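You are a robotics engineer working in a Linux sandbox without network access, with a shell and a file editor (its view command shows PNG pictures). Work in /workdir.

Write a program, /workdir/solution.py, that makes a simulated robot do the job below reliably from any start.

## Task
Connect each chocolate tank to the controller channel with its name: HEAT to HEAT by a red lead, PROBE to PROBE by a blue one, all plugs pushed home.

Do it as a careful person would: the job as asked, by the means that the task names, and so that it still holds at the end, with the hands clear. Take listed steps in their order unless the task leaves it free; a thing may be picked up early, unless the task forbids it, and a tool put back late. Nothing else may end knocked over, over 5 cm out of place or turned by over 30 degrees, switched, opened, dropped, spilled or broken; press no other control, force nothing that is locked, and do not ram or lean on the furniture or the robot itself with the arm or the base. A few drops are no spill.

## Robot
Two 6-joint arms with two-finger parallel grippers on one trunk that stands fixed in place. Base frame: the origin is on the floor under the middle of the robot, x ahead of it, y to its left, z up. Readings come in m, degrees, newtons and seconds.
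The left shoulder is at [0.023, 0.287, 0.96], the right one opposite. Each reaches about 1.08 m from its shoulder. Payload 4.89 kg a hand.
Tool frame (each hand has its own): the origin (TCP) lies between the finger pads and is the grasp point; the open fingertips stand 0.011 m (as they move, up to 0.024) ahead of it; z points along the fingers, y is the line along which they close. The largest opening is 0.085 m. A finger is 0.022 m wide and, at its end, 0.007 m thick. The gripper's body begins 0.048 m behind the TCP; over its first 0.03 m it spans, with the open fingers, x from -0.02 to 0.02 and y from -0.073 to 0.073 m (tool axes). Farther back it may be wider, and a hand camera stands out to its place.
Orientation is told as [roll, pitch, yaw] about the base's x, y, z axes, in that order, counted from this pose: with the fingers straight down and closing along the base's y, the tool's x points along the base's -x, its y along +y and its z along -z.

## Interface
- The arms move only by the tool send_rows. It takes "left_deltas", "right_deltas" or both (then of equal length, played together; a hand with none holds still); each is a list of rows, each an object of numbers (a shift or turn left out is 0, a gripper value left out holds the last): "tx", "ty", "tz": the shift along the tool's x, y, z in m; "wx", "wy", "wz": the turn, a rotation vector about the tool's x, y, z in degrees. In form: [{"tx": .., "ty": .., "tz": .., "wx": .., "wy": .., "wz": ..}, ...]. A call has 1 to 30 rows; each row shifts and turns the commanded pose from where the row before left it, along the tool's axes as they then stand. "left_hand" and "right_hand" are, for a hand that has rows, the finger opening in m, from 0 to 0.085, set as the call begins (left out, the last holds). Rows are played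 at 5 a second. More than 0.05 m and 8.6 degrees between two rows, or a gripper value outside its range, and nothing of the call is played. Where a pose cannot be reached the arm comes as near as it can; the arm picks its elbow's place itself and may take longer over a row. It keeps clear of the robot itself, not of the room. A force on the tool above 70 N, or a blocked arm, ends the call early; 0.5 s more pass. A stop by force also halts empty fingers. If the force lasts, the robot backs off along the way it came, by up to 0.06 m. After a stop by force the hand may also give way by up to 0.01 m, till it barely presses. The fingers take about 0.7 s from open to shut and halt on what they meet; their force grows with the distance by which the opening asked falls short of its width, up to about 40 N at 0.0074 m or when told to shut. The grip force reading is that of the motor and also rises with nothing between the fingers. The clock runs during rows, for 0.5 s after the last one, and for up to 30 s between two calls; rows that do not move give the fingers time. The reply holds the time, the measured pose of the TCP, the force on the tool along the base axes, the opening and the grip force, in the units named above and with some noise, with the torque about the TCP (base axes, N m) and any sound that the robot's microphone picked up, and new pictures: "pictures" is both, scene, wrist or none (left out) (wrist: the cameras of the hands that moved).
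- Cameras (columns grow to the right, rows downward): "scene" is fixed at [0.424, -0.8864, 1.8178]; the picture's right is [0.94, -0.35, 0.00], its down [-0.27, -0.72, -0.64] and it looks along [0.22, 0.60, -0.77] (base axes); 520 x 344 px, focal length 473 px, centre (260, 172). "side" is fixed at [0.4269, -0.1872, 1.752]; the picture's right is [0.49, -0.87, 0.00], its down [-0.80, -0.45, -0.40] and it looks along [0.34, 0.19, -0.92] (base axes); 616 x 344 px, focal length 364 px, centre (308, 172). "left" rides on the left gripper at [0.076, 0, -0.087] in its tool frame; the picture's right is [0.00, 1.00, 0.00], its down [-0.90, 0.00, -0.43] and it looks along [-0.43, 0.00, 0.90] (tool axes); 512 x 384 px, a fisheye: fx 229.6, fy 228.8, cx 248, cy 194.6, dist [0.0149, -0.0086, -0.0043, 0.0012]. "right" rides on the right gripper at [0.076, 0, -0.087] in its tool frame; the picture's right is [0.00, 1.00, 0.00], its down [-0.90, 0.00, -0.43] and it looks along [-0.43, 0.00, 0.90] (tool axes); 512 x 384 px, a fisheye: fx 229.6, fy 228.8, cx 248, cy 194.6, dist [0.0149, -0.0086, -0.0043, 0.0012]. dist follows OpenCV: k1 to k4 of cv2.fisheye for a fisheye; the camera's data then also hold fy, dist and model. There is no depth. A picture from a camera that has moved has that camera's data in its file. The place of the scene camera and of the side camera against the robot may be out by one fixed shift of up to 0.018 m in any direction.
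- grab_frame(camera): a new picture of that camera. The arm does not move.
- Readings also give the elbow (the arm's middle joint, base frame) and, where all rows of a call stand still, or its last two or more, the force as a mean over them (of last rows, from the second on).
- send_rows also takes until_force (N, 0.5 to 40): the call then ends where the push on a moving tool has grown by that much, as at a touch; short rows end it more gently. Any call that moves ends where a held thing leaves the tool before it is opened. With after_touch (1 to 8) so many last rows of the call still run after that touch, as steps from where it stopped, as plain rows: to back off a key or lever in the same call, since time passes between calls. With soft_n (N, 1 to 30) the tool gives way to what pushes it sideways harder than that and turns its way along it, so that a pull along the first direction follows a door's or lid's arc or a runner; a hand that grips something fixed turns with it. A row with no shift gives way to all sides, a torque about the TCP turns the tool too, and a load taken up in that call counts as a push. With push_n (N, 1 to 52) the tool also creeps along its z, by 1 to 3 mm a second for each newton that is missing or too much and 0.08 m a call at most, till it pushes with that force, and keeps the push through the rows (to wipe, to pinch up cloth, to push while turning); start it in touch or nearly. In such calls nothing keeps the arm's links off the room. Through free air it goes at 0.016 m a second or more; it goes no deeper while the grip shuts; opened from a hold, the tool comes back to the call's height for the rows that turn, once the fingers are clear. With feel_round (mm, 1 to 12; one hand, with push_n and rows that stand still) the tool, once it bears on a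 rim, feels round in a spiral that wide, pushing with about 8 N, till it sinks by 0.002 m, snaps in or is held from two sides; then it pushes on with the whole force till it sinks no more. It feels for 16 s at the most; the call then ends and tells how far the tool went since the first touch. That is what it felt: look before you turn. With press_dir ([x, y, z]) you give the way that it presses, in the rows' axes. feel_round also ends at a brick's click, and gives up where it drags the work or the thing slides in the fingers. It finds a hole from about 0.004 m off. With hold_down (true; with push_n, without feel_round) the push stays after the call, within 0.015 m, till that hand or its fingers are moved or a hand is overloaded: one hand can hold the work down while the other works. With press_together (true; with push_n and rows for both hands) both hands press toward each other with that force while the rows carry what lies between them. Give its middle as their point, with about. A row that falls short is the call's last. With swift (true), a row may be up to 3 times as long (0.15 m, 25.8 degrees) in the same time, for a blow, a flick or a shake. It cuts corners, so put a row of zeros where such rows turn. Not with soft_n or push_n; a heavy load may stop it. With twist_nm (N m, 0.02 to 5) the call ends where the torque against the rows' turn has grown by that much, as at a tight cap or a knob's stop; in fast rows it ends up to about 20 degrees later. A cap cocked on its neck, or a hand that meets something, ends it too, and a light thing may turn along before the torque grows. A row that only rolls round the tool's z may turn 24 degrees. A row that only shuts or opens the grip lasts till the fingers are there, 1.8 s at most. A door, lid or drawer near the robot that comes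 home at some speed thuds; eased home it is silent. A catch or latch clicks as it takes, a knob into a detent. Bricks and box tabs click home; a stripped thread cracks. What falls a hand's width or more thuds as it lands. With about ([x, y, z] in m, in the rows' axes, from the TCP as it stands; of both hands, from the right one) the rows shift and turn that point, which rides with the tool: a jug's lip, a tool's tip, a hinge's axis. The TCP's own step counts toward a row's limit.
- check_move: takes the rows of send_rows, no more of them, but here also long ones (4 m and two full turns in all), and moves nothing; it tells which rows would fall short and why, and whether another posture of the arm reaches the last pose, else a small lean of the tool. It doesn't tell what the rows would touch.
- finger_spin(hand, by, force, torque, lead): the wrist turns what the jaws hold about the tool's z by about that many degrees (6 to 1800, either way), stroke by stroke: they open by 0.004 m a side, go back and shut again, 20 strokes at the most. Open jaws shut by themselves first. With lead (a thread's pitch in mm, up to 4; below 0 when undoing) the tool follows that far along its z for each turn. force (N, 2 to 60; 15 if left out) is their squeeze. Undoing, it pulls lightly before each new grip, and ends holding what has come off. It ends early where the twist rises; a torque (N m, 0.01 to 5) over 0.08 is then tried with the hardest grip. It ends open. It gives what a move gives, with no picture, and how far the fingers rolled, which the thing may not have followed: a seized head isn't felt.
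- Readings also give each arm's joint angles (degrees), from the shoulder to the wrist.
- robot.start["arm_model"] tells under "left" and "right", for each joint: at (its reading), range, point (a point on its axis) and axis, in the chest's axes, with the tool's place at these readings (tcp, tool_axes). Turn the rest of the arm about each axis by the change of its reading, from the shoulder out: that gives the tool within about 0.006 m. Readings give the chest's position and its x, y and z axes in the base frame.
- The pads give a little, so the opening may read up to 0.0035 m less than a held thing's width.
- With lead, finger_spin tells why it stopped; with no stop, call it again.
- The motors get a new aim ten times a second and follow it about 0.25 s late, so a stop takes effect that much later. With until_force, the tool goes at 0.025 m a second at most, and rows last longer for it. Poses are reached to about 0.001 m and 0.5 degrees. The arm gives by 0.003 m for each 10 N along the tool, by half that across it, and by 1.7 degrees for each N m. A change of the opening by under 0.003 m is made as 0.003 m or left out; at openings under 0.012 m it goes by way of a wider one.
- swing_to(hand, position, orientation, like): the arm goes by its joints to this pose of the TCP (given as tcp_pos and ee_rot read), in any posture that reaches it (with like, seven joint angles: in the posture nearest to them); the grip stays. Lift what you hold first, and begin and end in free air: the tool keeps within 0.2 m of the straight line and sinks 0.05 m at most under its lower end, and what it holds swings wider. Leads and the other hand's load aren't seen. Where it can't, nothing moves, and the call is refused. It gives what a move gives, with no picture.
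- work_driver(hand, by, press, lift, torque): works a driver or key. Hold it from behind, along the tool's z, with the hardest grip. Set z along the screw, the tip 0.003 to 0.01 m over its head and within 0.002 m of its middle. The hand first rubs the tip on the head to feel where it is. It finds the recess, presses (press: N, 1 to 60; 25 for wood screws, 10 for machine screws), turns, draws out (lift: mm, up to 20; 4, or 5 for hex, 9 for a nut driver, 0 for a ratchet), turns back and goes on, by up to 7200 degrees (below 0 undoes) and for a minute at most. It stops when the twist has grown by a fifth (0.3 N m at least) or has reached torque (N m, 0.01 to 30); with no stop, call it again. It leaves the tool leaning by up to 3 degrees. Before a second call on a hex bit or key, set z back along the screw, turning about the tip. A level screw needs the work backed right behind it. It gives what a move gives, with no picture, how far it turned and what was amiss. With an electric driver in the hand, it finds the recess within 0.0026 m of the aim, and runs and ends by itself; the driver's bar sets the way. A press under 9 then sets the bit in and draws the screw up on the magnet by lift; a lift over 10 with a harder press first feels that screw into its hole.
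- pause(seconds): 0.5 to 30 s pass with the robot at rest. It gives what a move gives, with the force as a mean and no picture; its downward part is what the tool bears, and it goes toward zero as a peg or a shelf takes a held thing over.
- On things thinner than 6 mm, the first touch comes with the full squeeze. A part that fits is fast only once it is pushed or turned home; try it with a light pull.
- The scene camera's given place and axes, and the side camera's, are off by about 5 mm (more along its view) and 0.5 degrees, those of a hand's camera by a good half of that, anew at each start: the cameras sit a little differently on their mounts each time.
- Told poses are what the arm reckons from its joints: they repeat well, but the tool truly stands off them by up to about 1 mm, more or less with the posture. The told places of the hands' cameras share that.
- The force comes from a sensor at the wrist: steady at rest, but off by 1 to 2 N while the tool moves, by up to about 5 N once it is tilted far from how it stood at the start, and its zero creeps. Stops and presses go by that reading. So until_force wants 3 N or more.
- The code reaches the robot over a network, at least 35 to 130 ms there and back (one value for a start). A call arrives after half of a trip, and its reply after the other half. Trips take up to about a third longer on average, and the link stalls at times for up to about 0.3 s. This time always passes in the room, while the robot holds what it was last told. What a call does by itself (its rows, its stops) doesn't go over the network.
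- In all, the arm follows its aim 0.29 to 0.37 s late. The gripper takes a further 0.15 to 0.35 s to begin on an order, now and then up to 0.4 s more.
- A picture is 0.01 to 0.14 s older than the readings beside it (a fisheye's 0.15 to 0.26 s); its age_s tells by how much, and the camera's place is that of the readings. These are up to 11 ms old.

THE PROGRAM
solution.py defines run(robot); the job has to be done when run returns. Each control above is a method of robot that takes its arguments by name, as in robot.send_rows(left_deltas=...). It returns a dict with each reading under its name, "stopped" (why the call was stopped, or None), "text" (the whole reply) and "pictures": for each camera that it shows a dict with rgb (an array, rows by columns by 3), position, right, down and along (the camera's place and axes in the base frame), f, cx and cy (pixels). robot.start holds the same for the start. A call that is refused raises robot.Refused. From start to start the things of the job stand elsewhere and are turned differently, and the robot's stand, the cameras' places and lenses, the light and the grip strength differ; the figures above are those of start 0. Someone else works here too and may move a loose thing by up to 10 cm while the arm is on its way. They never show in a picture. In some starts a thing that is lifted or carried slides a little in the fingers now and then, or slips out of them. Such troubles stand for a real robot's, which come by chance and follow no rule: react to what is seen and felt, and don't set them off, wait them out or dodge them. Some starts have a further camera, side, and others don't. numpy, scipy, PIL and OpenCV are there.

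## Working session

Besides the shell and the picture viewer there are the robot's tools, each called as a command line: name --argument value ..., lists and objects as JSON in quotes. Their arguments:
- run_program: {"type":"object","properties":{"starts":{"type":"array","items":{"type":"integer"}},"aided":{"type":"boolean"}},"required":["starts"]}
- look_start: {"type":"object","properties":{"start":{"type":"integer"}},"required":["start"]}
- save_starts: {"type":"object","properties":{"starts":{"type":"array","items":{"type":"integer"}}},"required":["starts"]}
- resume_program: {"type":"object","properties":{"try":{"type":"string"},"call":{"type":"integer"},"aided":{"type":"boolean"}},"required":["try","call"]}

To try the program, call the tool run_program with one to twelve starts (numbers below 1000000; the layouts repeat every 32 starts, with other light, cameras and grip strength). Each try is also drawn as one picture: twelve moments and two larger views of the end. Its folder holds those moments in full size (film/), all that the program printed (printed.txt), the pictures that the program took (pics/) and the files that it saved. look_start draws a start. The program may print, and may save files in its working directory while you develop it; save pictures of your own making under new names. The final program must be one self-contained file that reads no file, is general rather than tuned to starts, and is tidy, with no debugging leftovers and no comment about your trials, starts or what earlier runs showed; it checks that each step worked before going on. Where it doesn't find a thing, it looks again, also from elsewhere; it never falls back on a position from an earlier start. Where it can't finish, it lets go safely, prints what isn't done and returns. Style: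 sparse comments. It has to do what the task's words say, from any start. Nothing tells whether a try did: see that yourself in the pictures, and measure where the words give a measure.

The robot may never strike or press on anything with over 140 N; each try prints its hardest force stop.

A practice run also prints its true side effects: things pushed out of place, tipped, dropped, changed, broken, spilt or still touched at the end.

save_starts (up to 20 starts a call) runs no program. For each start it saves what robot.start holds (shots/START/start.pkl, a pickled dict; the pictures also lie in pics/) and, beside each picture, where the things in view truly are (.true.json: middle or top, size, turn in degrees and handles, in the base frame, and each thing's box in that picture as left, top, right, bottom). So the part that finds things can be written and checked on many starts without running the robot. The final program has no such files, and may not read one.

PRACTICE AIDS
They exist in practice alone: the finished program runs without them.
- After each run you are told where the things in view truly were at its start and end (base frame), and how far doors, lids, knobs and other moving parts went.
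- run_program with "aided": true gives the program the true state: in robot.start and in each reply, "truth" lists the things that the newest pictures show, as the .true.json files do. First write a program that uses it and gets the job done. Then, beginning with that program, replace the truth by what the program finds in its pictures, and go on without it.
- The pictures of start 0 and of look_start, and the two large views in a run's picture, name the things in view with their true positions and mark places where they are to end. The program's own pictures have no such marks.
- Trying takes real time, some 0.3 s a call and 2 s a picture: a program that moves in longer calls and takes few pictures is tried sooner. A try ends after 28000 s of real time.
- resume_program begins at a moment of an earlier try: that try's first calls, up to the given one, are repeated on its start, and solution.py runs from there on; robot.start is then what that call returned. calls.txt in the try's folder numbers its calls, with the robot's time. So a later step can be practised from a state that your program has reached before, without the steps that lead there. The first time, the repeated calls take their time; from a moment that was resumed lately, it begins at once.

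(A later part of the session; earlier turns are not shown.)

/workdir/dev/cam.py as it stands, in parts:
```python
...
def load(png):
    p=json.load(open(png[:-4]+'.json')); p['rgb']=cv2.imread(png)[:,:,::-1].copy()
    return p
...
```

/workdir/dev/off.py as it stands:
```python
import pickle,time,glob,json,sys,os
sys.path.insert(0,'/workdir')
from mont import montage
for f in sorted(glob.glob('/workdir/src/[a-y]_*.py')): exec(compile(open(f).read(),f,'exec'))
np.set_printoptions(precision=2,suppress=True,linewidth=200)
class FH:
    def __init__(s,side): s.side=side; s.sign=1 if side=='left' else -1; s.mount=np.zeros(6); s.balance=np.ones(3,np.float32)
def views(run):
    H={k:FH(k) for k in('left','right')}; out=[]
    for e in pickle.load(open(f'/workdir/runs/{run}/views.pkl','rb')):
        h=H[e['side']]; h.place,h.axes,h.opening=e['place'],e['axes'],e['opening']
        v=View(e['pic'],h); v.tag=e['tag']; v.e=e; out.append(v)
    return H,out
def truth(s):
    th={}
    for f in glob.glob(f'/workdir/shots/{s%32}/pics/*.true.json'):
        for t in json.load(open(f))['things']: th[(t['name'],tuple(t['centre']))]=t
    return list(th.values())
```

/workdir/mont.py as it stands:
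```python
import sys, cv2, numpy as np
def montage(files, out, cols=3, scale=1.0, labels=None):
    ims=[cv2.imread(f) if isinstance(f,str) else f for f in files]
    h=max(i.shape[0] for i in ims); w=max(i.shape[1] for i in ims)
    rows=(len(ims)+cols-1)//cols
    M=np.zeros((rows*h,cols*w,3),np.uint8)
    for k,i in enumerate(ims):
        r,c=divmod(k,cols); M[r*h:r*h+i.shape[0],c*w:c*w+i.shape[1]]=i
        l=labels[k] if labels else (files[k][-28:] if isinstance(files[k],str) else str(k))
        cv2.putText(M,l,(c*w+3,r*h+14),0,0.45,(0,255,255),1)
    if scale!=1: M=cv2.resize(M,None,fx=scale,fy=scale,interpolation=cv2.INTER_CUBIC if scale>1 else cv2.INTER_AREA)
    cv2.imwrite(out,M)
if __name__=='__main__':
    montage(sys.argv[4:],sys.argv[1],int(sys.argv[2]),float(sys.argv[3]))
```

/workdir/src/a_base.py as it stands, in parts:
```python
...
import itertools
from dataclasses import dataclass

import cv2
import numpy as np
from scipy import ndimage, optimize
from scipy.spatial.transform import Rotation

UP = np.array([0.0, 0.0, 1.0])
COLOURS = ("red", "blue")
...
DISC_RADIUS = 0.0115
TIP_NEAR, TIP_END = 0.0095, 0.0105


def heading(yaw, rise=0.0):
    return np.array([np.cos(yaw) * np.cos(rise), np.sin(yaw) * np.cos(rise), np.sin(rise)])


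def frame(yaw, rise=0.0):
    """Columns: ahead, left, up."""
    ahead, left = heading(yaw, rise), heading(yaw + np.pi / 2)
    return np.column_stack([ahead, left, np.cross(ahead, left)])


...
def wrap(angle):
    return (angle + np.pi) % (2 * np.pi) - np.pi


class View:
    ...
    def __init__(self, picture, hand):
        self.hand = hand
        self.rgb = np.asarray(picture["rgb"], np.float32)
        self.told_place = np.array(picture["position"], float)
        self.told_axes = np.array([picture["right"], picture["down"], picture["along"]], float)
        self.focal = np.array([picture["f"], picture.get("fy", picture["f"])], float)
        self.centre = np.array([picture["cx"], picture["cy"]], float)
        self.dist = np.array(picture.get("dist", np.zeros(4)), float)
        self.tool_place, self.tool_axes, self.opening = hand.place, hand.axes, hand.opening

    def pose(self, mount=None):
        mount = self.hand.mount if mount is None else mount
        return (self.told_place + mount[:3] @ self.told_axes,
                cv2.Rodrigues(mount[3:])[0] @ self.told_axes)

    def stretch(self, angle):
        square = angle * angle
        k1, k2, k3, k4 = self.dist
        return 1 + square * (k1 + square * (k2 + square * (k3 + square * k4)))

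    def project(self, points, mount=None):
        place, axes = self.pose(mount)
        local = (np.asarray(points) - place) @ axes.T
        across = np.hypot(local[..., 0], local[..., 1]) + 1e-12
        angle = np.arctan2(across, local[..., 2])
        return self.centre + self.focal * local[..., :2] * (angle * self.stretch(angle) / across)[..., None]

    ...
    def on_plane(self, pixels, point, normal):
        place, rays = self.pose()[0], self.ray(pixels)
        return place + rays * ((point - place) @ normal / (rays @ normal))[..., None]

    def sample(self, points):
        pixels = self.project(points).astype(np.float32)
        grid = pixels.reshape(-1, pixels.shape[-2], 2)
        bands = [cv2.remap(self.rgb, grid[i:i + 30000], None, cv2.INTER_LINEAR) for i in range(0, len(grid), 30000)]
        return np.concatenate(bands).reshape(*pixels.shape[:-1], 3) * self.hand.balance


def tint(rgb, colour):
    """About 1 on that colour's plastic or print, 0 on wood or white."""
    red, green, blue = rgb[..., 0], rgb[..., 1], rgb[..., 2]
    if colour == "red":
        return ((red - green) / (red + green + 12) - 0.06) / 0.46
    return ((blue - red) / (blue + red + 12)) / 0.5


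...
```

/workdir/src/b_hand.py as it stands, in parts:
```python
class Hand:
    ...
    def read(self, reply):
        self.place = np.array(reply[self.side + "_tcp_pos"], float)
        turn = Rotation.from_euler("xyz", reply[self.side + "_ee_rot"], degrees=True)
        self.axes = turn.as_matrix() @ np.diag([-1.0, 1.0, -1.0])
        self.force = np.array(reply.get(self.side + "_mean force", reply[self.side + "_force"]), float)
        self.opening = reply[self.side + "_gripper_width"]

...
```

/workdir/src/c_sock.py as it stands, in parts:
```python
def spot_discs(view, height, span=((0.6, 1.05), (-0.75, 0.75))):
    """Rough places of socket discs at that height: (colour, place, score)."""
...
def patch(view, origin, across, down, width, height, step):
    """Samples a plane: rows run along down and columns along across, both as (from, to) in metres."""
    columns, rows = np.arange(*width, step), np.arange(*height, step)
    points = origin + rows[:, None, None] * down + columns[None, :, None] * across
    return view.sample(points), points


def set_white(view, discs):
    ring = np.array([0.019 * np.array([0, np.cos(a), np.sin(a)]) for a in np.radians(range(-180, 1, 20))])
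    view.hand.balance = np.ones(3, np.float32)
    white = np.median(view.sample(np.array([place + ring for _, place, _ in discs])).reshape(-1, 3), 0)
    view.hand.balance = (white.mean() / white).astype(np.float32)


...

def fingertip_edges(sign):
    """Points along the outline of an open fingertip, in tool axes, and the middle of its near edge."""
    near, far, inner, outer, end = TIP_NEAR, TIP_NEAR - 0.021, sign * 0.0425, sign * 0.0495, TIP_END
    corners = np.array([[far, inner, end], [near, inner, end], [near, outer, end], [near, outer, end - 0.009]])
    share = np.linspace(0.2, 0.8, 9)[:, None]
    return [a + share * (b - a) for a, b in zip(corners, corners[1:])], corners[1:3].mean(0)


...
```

View /workdir/tmp/a.png

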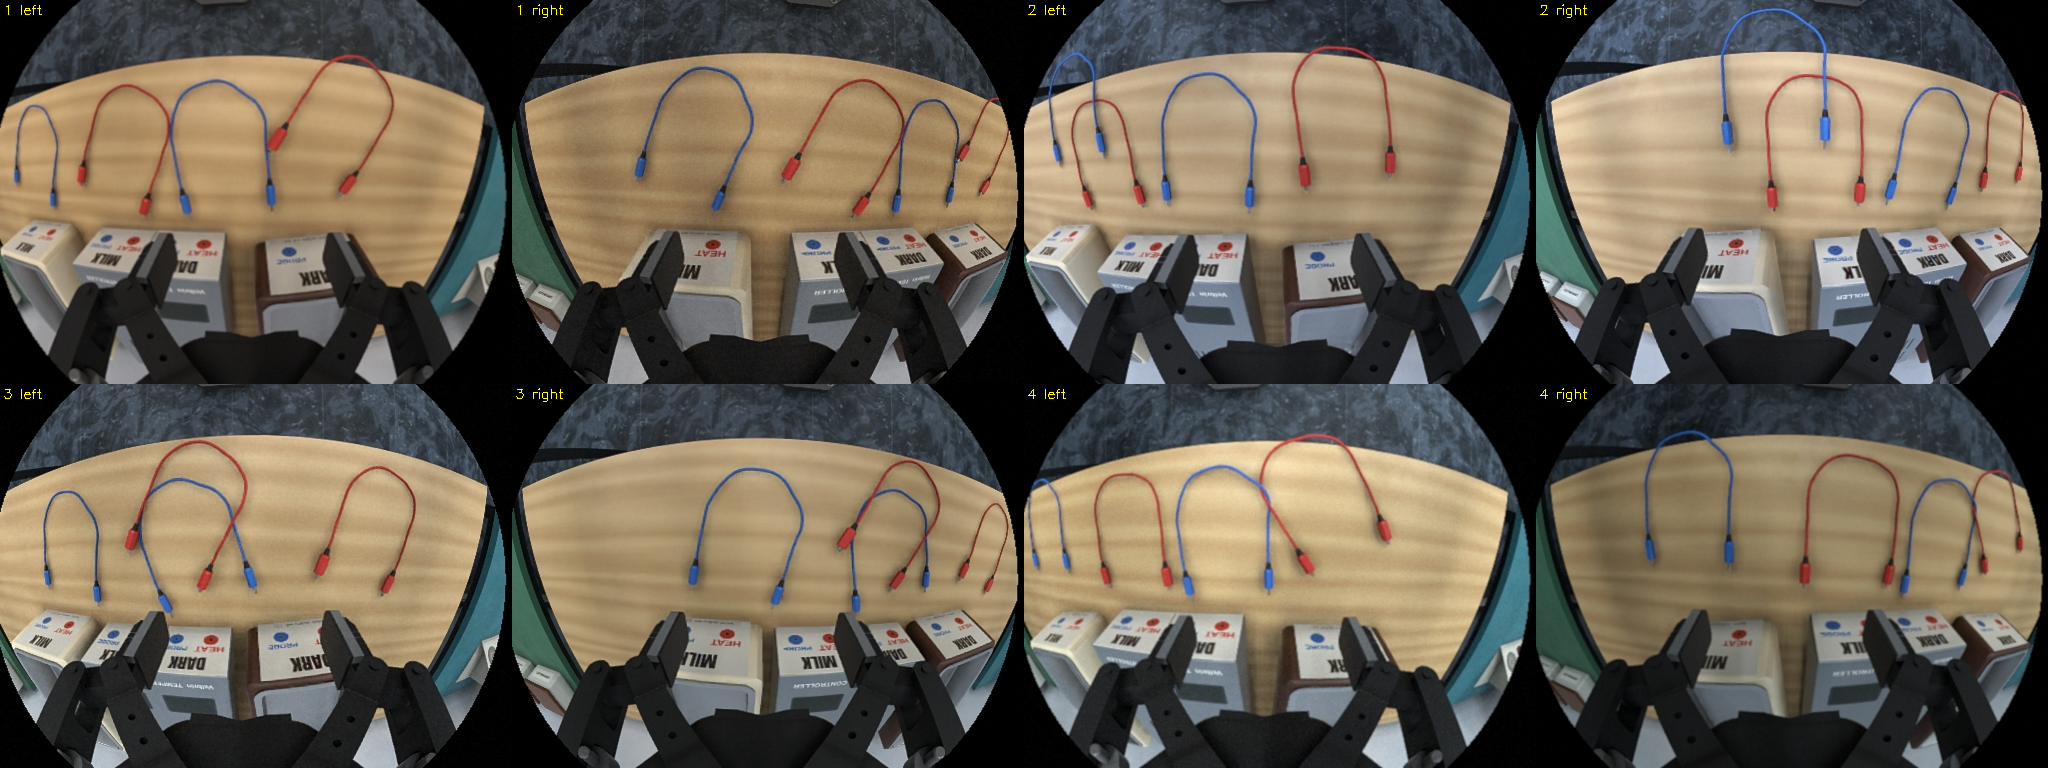

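```bash
cd /workdir && ls runs/004_start0/pics runs/005_start0/pics | grep png | tr '\n' ' '; cat dev/e2.py | head -120; python3 mont.py tmp/a.png 4 1 $(ls runs/004_start0/pics/*left.png | sed -n 2,13p)
```

```text
000_left.png 000_right.png 000_scene.png 000_side.png 006_left.png 009_left.png 012_left.png 015_left.png 017_left.png 019_left.png 022_left.png 023_side.png 030_left.png 035_left.png 038_left.png 039_side.png 041_left.png 045_left.png 047_left.png 049_left.png 051_left.png 055_left.png 056_side.png 065_left.png 070_left.png 073_left.png 074_side.png 000_left.png 000_right.png 000_scene.png 000_side.png 012_left.png 124_left.png 142_left.png 153_left.png 268_left.png 284_left.png def tr(r,name='plug'):
    return [(t['name'][:4],t['centre'],t.get('yaw'),t.get('tilt')) for t in r['truth'] if (name in t['name'] or 'tank' in t['name']) and t['centre'][1]>-0.06]
def run(robot):
    L=Arm(robot,'left')
    PIT=15
    R=rpy(0,-PIT,0)
    L.go([0.72,0.33,0.80],R,hand=0.014)
    L.go([0.72,0.33,0.775],R)
    r=L.go([0.72,0.33,0.755],R,until_force=4); print(r['text'])
    r=robot.pause(seconds=0.5); L.take(r); print(L.p,L.f); zt=L.p[2]
    shot(robot,'left')
    L.go([0.72,0.33,0.80],R,hand=0.03)
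    def do(c,yaw,front,half,S,syaw,pin):
        u=np.array([np.cos(np.radians(yaw)),np.sin(np.radians(yaw)),0])
        R=rpy(0,-PIT,yaw)
        tip=np.array(c)+u*(front-0.0165)
        p=tip-R[:,2]*0.023; p[2]=zt+0.002
        L.go(p+[0,0,0.04],R,hand=0.032); shot(robot,'left')
        L.go(p,R); L.go(p,R); shot(robot,'left')
        r=L.send([{}]*3,hand=0.0); print(r['text'][:400]); q=shot(robot,'left'); print(tr(q['r']))
        face=np.array(c)+u*front; face[2]=0.74+half
        g=L.R.T@(face-L.p); print('g',g)
        L.go(L.p+[0,0,0.03]-u*0.01,R); q=shot(robot,'left'); print(tr(q['r']))
        R=rpy(0,-PIT,syaw); n=np.array([np.cos(np.radians(syaw)),np.sin(np.radians(syaw)),0])
        home=np.array(S)-R@g
        L.go(home-n*0.04,R); q=shot(robot,'left'); print(tr(q['r']))
        L.go(home-n*(pin+0.003),R);L.go(home-n*(pin+0.003),R); q=shot(robot,'left'); print(tr(q['r'])); shot(robot,'side')
        for k in range(14):
            r=L.send([dict(zip(['tx','ty','tz'],map(float,L.R.T@n*0.002))),{},{}])
            print(k,np.round((L.p-home)*1e3,1),L.f,r['left_moment'],r['stopped'],[l for l in r['text'].split('\n') if 'sound' in l or 'hear' in l])
            if -L.f@n>12: break
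        q=shot(robot,'left'); print(tr(q['r']))
        r=L.send([dict(zip(['tx','ty','tz'],map(float,-L.R.T@n*0.003))),{},{}]); print(L.p-home,L.f)
        r=L.send([{}]*3,push_n=25,feel_round=4,press_dir=[float(v) for v in L.R.T@n]); print(r['text']); print(L.p-home)
        q=shot(robot,'left'); print(tr(q['r']))
        L.send([{}]*3,hand=0.032)
        L.go(L.p+[0,0,0.06]-n*0.02); q=shot(robot,'left'); print(tr(q['r'])); shot(robot,'side')
    do((0.831,0.272,0.747),-10,0.0155,0.0075,(0.8681,0.1819,0.777),-1,0.0095)
    do((0.758,0.094,0.746),15,0.0135,0.0065,(0.8686,0.1115,0.777),-1,0.014)
```

View /workdir/tmp/a.png

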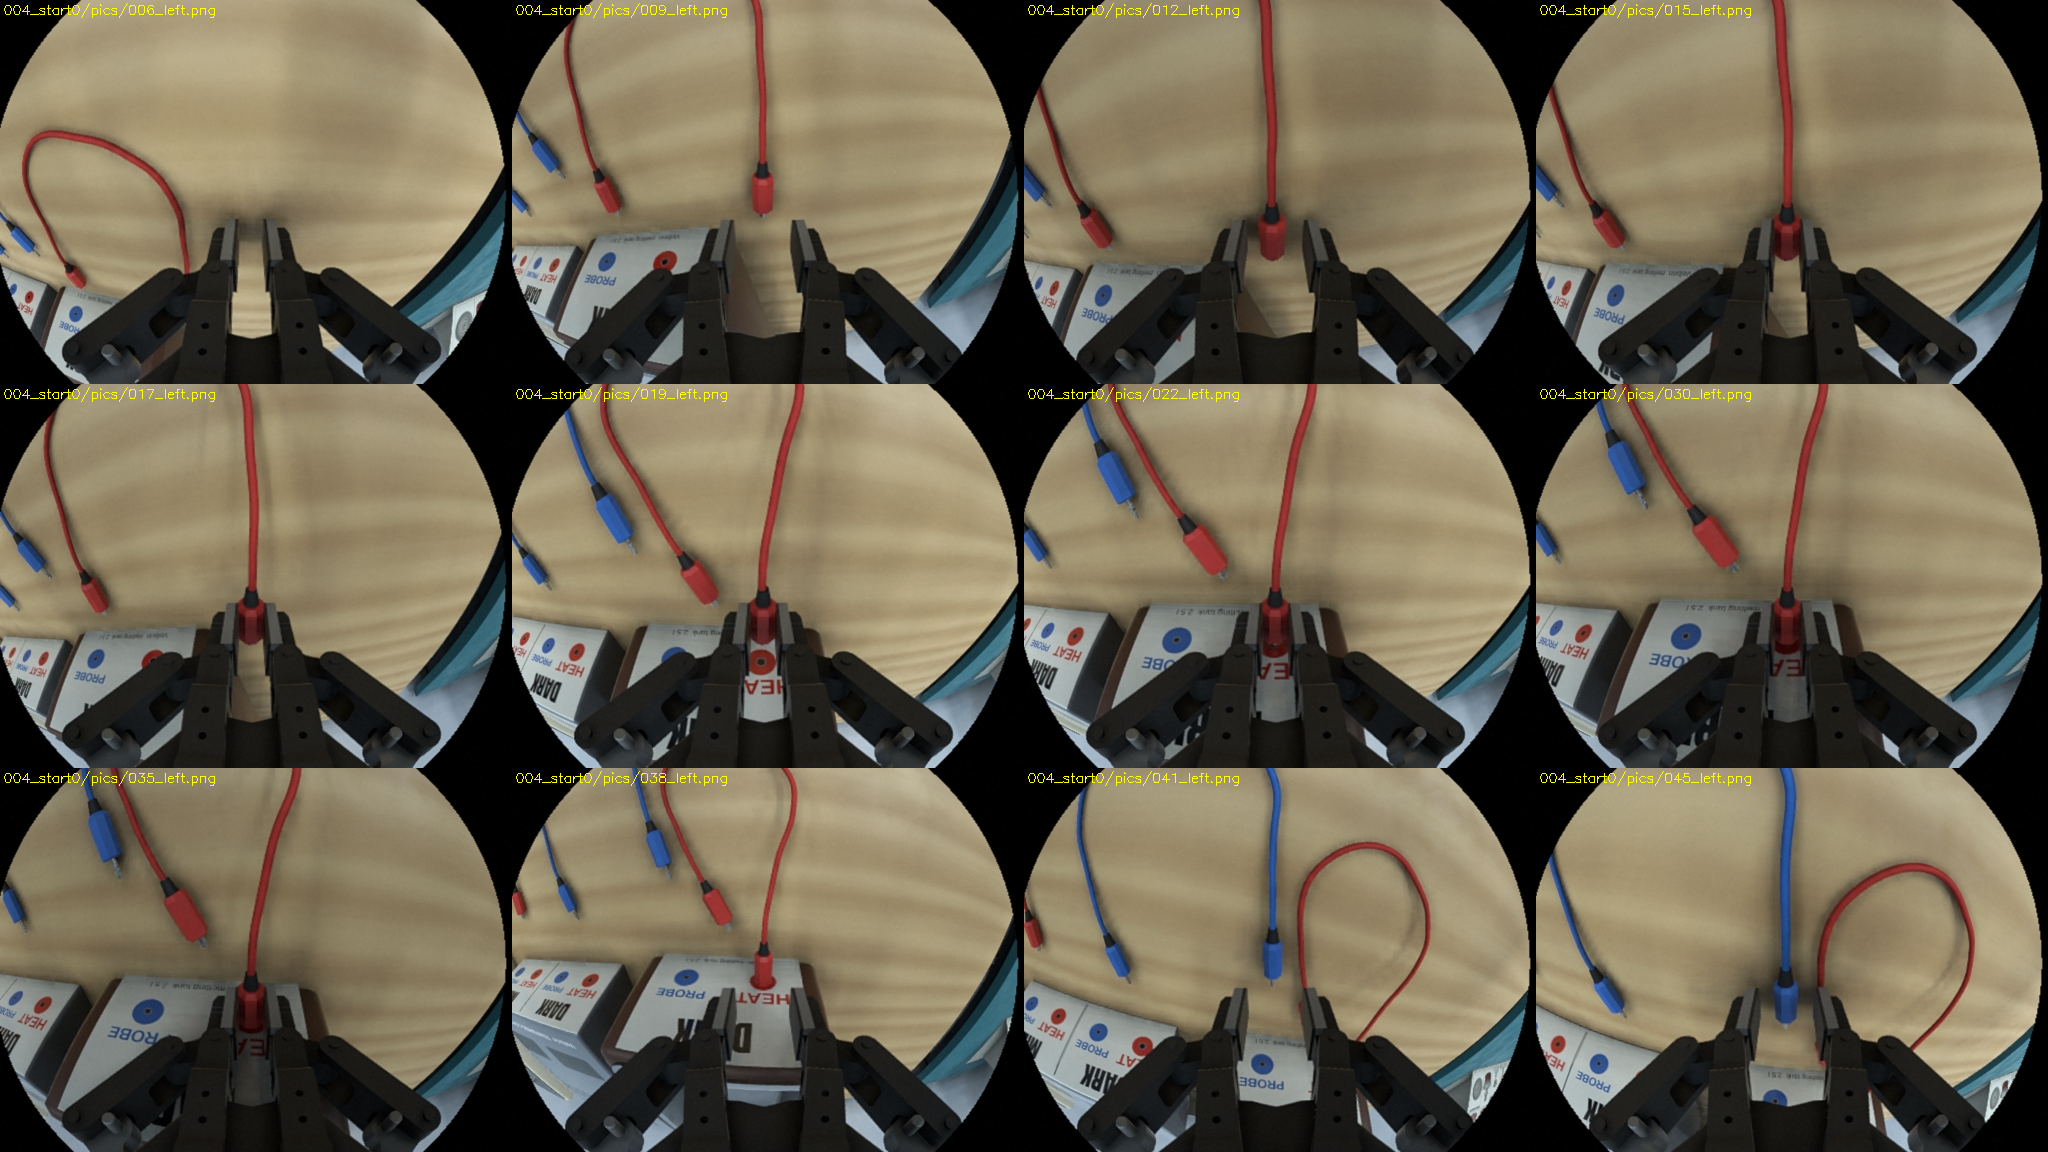

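```bash
cd /workdir && cat > dev/o2.py <<'EOF'
import cv2,sys
sys.path.insert(0,'/workdir')
from mont import montage
ims=[]
for n,(x,y) in [('009',(250,185)),('012',(250,230)),('017',(250,230)),('019',(250,250)),('022',(180,160)),('022',(95,90)),('045',(250,225)),('049',(250,230)),('051',(250,250)),('038',(250,200))]:
    im=cv2.imread(f'runs/004_start0/pics/{n}_left.png')[y-50:y+50,x-35:x+35]
    ims.append(cv2.resize(im,None,fx=5,fy=5,interpolation=cv2.INTER_CUBIC))
montage(ims,'tmp/a.png',5,1)
EOF
python3 dev/o2.py
```

```text
(no output)
```

View /workdir/tmp/a.png

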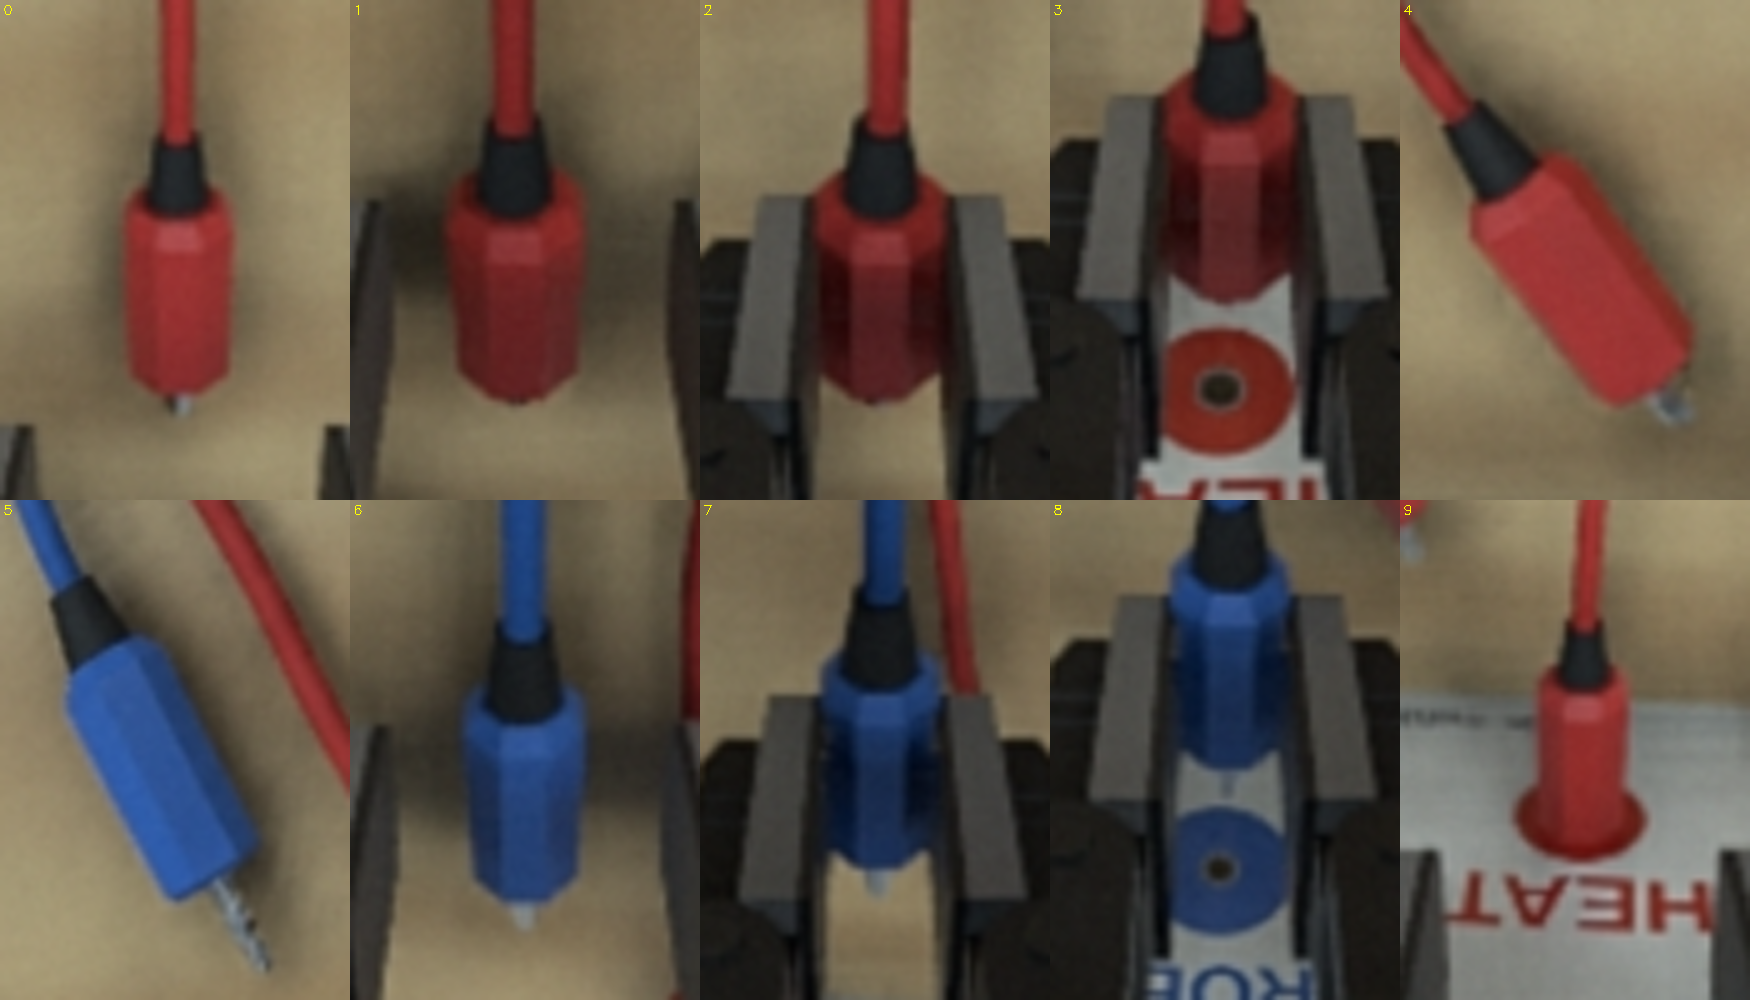

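```bash
cd /workdir && python3 - <<'EOF'
import re
s=open('src/a_base.py').read()
s=s.replace("from dataclasses import dataclass\n","from dataclasses import dataclass, replace\n")
s=s.replace("from scipy import ndimage, optimize\n","from scipy import ndimage, optimize, sparse\n")
s=s.replace("TIP_NEAR, TIP_END = 0.0095, 0.0105\n","""PLUG_HALF = {"red": 0.0075, "blue": 0.0065}
PIN_LENGTH = {"red": 0.0095, "blue": 0.014}
BODY_LENGTH = 0.031
RELIEF_LENGTH = 0.010
""")
s=s.replace("self.tool_place, self.tool_axes, self.opening = hand.place, hand.axes, hand.opening\n","")
s=s.replace("np.zeros(4)), float)\n        \n","np.zeros(4)), float)\n\n")
open('src/a_base.py','w').write(s)
s=open('src/c_sock.py').read()
s=s[:s.index("\n\ndef fingertip_edges")]
open('src/c_sock.py','w').write(s)
EOF
cat > src/d_plug.py <<'EOF'


@dataclass(eq=False)
class Plug:
    """The nose is the middle of the body's front face; the pin points along the heading."""
    colour: str
    nose: np.ndarray
    yaw: float
    rise: float = 0.0

    def at(self, local):
        return self.nose + np.asarray(local) @ frame(self.yaw, self.rise).T

    def nudged(self, change):
        return Plug(self.colour, self.nose + frame(self.yaw) @ change[:3], self.yaw + change[3], self.rise + change[4])

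    def parts(self):
        """Corners of the body, of the black strain relief and of the cable's first stretch."""
        angles = (np.arange(8) + 0.5) * np.pi / 4
        corner, tail = PLUG_HALF[self.colour] / np.cos(np.pi / 8), BODY_LENGTH + RELIEF_LENGTH
        rings = (((0, corner), (BODY_LENGTH - 0.003, corner), (BODY_LENGTH, 0.78 * corner)),
                 ((BODY_LENGTH, 0.0044), (tail, 0.003)),
                 ((tail, 0.0021), (tail + 0.02, 0.0021)))
        return [self.at([(-back, radius * np.cos(a), radius * np.sin(a)) for back, radius in part for a in angles])
                for part in rings]


def outside(view, corners, pixels):
    """How many pixels each lies outside the outline of a convex solid."""
    points = view.project(corners)
    hull = points[cv2.convexHull(points.astype(np.float32), returnPoints=False)[:, 0]]
    sides = np.roll(hull, -1, 0) - hull
    normals = sides[:, ::-1] * [1, -1] / np.linalg.norm(sides, axis=1)[:, None]
    return (pixels @ normals.T - np.sum(hull * normals, 1)).max(-1)


def draw_plug(view, plug, pixels, blur):
    body, relief, cable = (0.5 - 0.5 * np.tanh(outside(view, part, pixels) / blur) for part in plug.parts())
    if (plug.nose - view.pose()[0]) @ heading(plug.yaw) > BODY_LENGTH:
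        return np.maximum(body * (1 - relief), cable)
    return np.maximum(body, cable * (1 - relief))


def fit_plug(view, guess, sway):
    """Moves guess onto the plug in the picture; sway is how far it may be off (mm ahead, left, up; degrees of
    yaw, rise). None if no such plug is there."""
    units = np.array([0.001, 0.001, 0.001, np.pi / 180, np.pi / 180])
    other = COLOURS[1 - COLOURS.index(guess.colour)]
    height, width = view.rgb.shape[:2]
    change = np.zeros(5)
    for blur, margin in ((2.0, 9), (1.0, 4)):
        solid = np.concatenate(guess.nudged(change * units).parts()[:2])
        points = view.project(solid)
        low = np.clip(points.min(0) - margin, 0, [width, height]).astype(int)
        high = np.clip(points.max(0) + margin, 0, [width, height]).astype(int)
        pixels = np.mgrid[low[0]:high[0], low[1]:high[1]].reshape(2, -1).T
        pixels = pixels[outside(view, solid, pixels) < margin]
        rgb = view.rgb[pixels[:, 1], pixels[:, 0]] * view.hand.balance
        bare = tint(rgb, other) < 0.5
        pixels, seen = pixels[bare], np.clip(tint(rgb[bare], guess.colour) / 0.9, 0, 1)
        if len(pixels) < 50:
            return None
        change = optimize.least_squares(
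            lambda c: np.append((draw_plug(view, guess.nudged(c * units), pixels, blur) - seen) / 0.3, c / sway),
            change, x_scale=np.minimum(sway, 1.0), max_nfev=25, ftol=1e-4, xtol=1e-3).x
    plug = guess.nudged(change * units)
    drawn = draw_plug(view, plug, pixels, blur)
    likeness = np.minimum(drawn, seen).sum() / max(np.maximum(drawn, seen).sum(), 1)
    plug.likeness = likeness
    return plug if likeness > 0.55 else None


def bench_grid(height, step):
    xs, ys = np.arange(0.44, 1.05, step), np.arange(-0.75, 0.75, step)
    return np.stack([*np.meshgrid(xs, ys, indexing="ij"), np.full((len(xs), len(ys)), height)], -1)


def spot_plugs(view, hidden):
    """Rough loose plugs, each with its score; hidden(view, point) tells where a box is seen instead of the bench."""
    step = 0.002
    grid = bench_grid(view.hand.bench + 0.007, step)
    rgb = view.sample(grid)
    bright = rgb.max(-1)
    black = np.clip((0.62 - bright / (cv2.medianBlur(bright.clip(0, 255).astype(np.uint8), 21) + 1.0)) / 0.25, 0, 1)
    offsets = np.mgrid[-15:16, -15:16].transpose(1, 2, 0) * step
    yaws = np.radians(np.arange(-180, 180, 10))
    found = []
    for colour in COLOURS:
        level = np.clip(tint(rgb, colour), 0, 1).astype(np.float32)
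        scores = []
        for yaw in yaws:
            ahead, left = np.moveaxis(offsets @ frame(yaw)[:2, :2], -1, 0)
            along, aside = np.abs(ahead) < 0.014, np.abs(left)
            body, flank = along & (aside < 0.0055), along & (aside > 0.010) & (aside < 0.016)
            relief = (np.abs(ahead + 0.021) < 0.004) & (aside < 0.003)
            scores.append(cv2.filter2D(level, -1, body / body.sum() - 0.6 * flank / flank.sum())
                          + 0.4 * cv2.filter2D(black, -1, relief / relief.sum()))
        best = np.max(scores, 0)
        for i, j in zip(*np.nonzero((best == ndimage.maximum_filter(best, 15)) & (best > 0.8))):
            yaw = yaws[np.argmax([score[i, j] for score in scores])]
            if not hidden(view, grid[i, j]):
                nose = grid[i, j] + heading(yaw) * BODY_LENGTH / 2
                nose[2] = view.hand.bench + PLUG_HALF[colour]
                found.append((Plug(colour, nose, yaw), best[i, j]))
    return found


def pair_ends(views, colour, ends):
    """Which of four cable ends (points) belong together, by the cheapest paths along that colour."""
    step = 0.002
    grid = bench_grid(views[0].hand.bench + 0.003, step)
    rgb = np.array([view.sample(grid) for view in views])
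    own, other = (np.clip(tint(rgb, c).max(0) / 0.7, 0, 1) for c in sorted(COLOURS, key=lambda c: c != colour))
    cost = (1 + 60 * (1 - np.maximum(own, 0.6 * other)) ** 2).ravel()
    index = np.arange(cost.size).reshape(own.shape)
    links = [(index[1:], index[:-1], 1), (index[:, 1:], index[:, :-1], 1),
             (index[1:, 1:], index[:-1, :-1], 2 ** 0.5), (index[1:, :-1], index[:-1, 1:], 2 ** 0.5)]
    first, second, length = (np.concatenate([np.broadcast_to(link[k], link[0].shape).ravel() for link in links])
                             for k in range(3))
    graph = sparse.csr_matrix((length * (cost[first] + cost[second]) / 2, (first, second)), (cost.size,) * 2)
    cells = []
    for end in ends:
        view = min(views, key=lambda v: np.linalg.norm(v.pose()[0] - end))
        shown = view.on_plane(view.project(end), grid[0, 0], UP)
        cells.append(np.argmin(np.linalg.norm(grid - shown, axis=-1)))
    ways = sparse.csgraph.dijkstra(graph, directed=False, indices=cells)[:, cells]
    pair_ends.ways = ways
    return min((((0, 1), (2, 3)), ((0, 2), (1, 3)), ((0, 3), (1, 2))), key=lambda pairs: sum(ways[p] for p in pairs))
EOF
cat > dev/t4.py <<'EOF'
exec(open('/workdir/dev/off.py').read())
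import scipy.sparse.csgraph
class Dummy:
    def __init__(s,*a): pass
import __main__
RES=pickle.load(open('tmp/ba.pkl','rb'))
E=[]
for s in [1,2,3,4,9,12,17,18,27,30]:
    H,V=views(f'007_start{s}')
    T=[t for t in truth(s) if 'plug' in t['name']]
    ov=[]
    for side,h in H.items():
        h.mount=RES[s,side][0]; P=RES[s,side][1]; h.bench=P[:,2].mean()-0.036
        far=[v for v in V if v.hand is h and v.tag=='far'][0]; set_white(far,spot_discs(far,0.776))
        ov+=[v for v in V if v.hand is h and v.tag=='over']
    P=np.concatenate([RES[s,'left'][1][:4],RES[s,'right'][1][2:]])
    def hidden(v,p):
        k=np.argmin(np.abs(P[:,1]-p[1])); return p[0]>P[k,0]-0.005
    found=[]
    for v in ov:
        t0=time.time(); F=spot_plugs(v,hidden); t1=time.time()
        for g,sc in F:
            p=fit_plug(v,g,np.array([10,10,0.3,20,1.]))
            if p is None: print(s,v.hand.side,'nofit',g.colour,g.nose,sc); continue
            c=p.at([-(0.0155 if p.colour=='red' else 0.0135),0,0])
            t=min(T,key=lambda t:np.linalg.norm(np.array(t['centre'])-c))
            d=(c-t['centre'])*1000; dy=np.degrees(wrap(p.yaw-np.radians(t['yaw']+90)))
            off=np.linalg.norm((c-v.pose()[0])[:2])
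            E.append([off,sc,p.likeness,*d[:2],dy])
            if np.linalg.norm(d)>4 or abs(dy)>5: print(s,v.hand.side,p.colour,c,'off %.2f sc %.2f like %.2f'%(off,sc,p.likeness),d,round(dy,1))
            found.append((off,p))
    keep=[]
    for off,p in sorted(found,key=lambda f:f[0]):
        if all(q.colour!=p.colour or np.linalg.norm(q.nose-p.nose)>0.02 for q in keep): keep.append(p)
    print(s,len(keep),len(T),'t %.2f %.2f'%(t1-t0,time.time()-t1))
    for c in COLOURS:
        K=sorted([p for p in keep if p.colour==c],key=lambda p:-p.nose[1])
        if len(K)==4:
            t0=time.time(); pr=pair_ends(ov,c,[p.at([-0.046,0,0]) for p in K]); w=pair_ends.ways
            print('    ',c,pr,np.round([w[0,1],w[2,3],w[1,2],w[0,3]]),'%.2f'%(time.time()-t0))
E=np.array(E)
for a,b in((0,.15),(.15,.25),(.25,.35),(.35,1)):
    m=(E[:,0]>=a)&(E[:,0]<b); print(a,b,m.sum(),'min sc/like',E[m,1:3].min(0),'mean',E[m,1:].mean(0),'sd',E[m,3:].std(0))
EOF
python3 dev/t4.py
```

```text
1 left nofit blue [0.64 0.65 0.75] 0.8200722324414687
1 left nofit blue [0.67 0.62 0.75] 0.8049777719974518
1 left nofit blue [0.69 0.72 0.75] 0.8870390892028808
1 left blue [ 0.74 -0.39  0.75] off 0.51 sc 1.12 like 0.60 [-2.2   0.61  1.17] -5.3
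1 8 8 t 2.03 0.57
     red ((0, 1), (2, 3)) [ 823.  260. 2581. 3444.] 0.41
     blue ((0, 1), (2, 3)) [1429.  381. 4055. 4814.] 0.43
2 left nofit blue [ 0.58 -0.3   0.75] 1.0294422149658202
2 left nofit blue [0.64 0.63 0.75] 0.8116888907750446
2 left nofit blue [0.7  0.7  0.75] 0.8730478186173871
2 8 8 t 2.32 0.69
     red ((0, 1), (2, 3)) [ 346.  405. 4930. 5381.] 0.41
     blue ((0, 1), (2, 3)) [ 614.  231. 2534. 2804.] 0.42
3 left nofit blue [0.67 0.66 0.75] 0.8285291486581166
3 left nofit blue [0.7  0.7  0.75] 0.9030001401901244
3 8 8 t 2.31 0.80
     red ((0, 1), (2, 3)) [ 310.  193. 3145. 3581.] 0.41
     blue ((0, 1), (2, 3)) [ 850.  486. 2002. 2653.] 0.43
4 left nofit blue [ 0.58 -0.3   0.75] 1.0111498302227246
4 left blue [ 0.58 -0.29  0.75] off 0.45 sc 1.21 like 0.57 [-173.11  -46.46    2.19] 97.3
4 left nofit blue [0.62 0.67 0.75] 0.8370886851946511
4 left nofit blue [0.64 0.72 0.75] 0.9160617277194021
4 left nofit blue [0.67 0.67 0.75] 0.8600060447994156
4 left nofit blue [0.68 0.67 0.75] 0.8146975278854369
4 left nofit blue [0.74 0.67 0.75] 0.8156606826782224
4 left blue [ 0.74 -0.37  0.75] off 0.54 sc 0.99 like 0.59 [-3.13 -0.9   1.85] -7.2
4 left nofit blue [0.78 0.67 0.75] 0.8099646437058503
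4 left nofit blue [0.8  0.67 0.75] 0.8019362957171903
4 right nofit blue [ 0.57 -0.32  0.75] 0.9777605702473166
4 right nofit blue [ 0.58 -0.26  0.75] 0.8629840226626743
4 9 8 t 2.11 1.09
     red ((0, 1), (2, 3)) [ 718.  724. 2780. 3409.] 0.44
9 left nofit blue [0.71 0.62 0.75] 0.8193996869886023
9 left nofit blue [0.7  0.71 0.75] 0.855143575714092
9 left nofit blue [ 0.8  -0.44  0.75] 1.0041300114033542
9 8 8 t 2.23 0.63
     red ((0, 1), (2, 3)) [ 612.  450. 3015. 3826.] 0.41
     blue ((0, 1), (2, 3)) [1647. 2361. 4360. 5839.] 0.41
12 left nofit blue [0.65 0.63 0.75] 0.8139767289161681
12 left nofit blue [0.65 0.64 0.75] 0.8207802613841162
12 left nofit blue [0.65 0.66 0.75] 0.8169230534235636
12 left nofit blue [0.7  0.71 0.75] 0.9395379799725536
12 left nofit blue [0.74 0.62 0.75] 0.8039069110552468
12 8 8 t 2.29 0.57
     red ((0, 1), (2, 3)) [2655.  403. 7822. 9889.] 0.43
     blue ((0, 1), (2, 3)) [2271. 2114. 3410. 6815.] 0.41
17 left nofit blue [0.67 0.71 0.75] 0.8597117006778716
17 right nofit red [0.57 0.29 0.75] 0.9542577975591022
17 right nofit red [0.58 0.31 0.75] 0.9579024593565197
17 8 8 t 1.81 0.51
     red ((0, 1), (2, 3)) [ 215.  267. 3915. 4237.] 0.28
     blue ((0, 1), (2, 3)) [ 429. 2596. 5845. 8361.] 0.28
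18 left nofit blue [0.63 0.63 0.75] 0.8516147421730886
18 left nofit blue [0.69 0.7  0.75] 0.8077244997024533
18 left nofit blue [0.7  0.72 0.75] 0.9229983329772948
18 left blue [ 0.8  -0.46  0.75] off 0.59 sc 1.07 like 0.56 [-1.36  4.36  1.03] -4.9
18 8 8 t 1.94 0.34
     red ((0, 1), (2, 3)) [ 284.  554. 6524. 7051.] 0.29
     blue ((0, 1), (2, 3)) [1065. 3761. 4824. 8000.] 0.32
27 left nofit blue [ 0.58 -0.27  0.75] 1.1251653999627804
27 left nofit blue [ 0.58 -0.26  0.75] 1.1507705092430114
27 left nofit blue [0.63 0.63 0.75] 0.8130371584097543
27 left nofit blue [0.67 0.62 0.75] 0.9210311874420432
27 left nofit blue [0.67 0.69 0.75] 0.8210761749961157
27 left nofit blue [0.69 0.71 0.75] 0.9153709650039673
27 8 8 t 2.33 0.60
     red ((0, 1), (2, 3)) [ 253.  531. 4901. 5648.] 0.47
     blue ((0, 1), (2, 3)) [ 664.  940.  958. 2060.] 0.48
30 left nofit blue [0.65 0.66 0.75] 0.8048523419962987
30 left nofit blue [0.65 0.69 0.75] 0.8536404186354741
30 left nofit blue [0.67 0.71 0.75] 0.8458627700805663
30 left blue [ 0.74 -0.35  0.75] off 0.50 sc 1.17 like 0.61 [-2.3   4.55  1.41] -8.7
30 right nofit blue [ 0.61 -0.67  0.75] 0.8092236161231994
30 8 8 t 2.30 0.77
     red ((0, 1), (2, 3)) [ 946.  629. 5086. 6262.] 0.45
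     blue ((0, 1), (2, 3)) [ 728.  425. 4489. 4194.] 0.46
0 0.15 26 min sc/like [1.13 0.78] mean [ 1.26  0.84 -0.53  0.05 -0.12] sd [0.65 0.9  0.4 ]
0.15 0.25 60 min sc/like [1.07 0.71] mean [ 1.24  0.81 -0.75  0.14  0.01] sd [0.79 0.94 0.52]
0.25 0.35 33 min sc/like [0.96 0.68] mean [ 1.22  0.77 -0.92  0.18  0.04] sd [0.92 1.25 0.86]
0.35 1 34 min sc/like [0.82 0.56] mean [ 1.1   0.7  -6.46 -0.72  1.59] sd [29.02  8.14 16.84]
```

```bash
cd /workdir && cat > dev/t5.py <<'EOF'
exec(open('/workdir/dev/off.py').read())
RES=pickle.load(open('tmp/ba.pkl','rb'))
ims=[]
for s in [3,12]:
    H,V=views(f'007_start{s}')
    for side,h in H.items():
        h.mount=RES[s,side][0]; P=RES[s,side][1]
        P=P[:4] if side=='left' else P[2:]
        vs=[v for v in V if v.hand is h and v.tag in('far','cal')]
        for k in (0,2):
            a,b=P[k],P[k+1]; left=(a-b)/np.linalg.norm(a-b); left[2]=0
            for v in vs:
                im,_=patch(v,(a+b)/2,-left,-UP,(-0.1,0.1),(-0.1,0.04),0.001)
                ims.append(np.ascontiguousarray(im[...,::-1].clip(0,255).astype(np.uint8)))
montage(ims,'tmp/a.png',7,1.2)
EOF
python3 dev/t5.py
```

```text
(no output)
```

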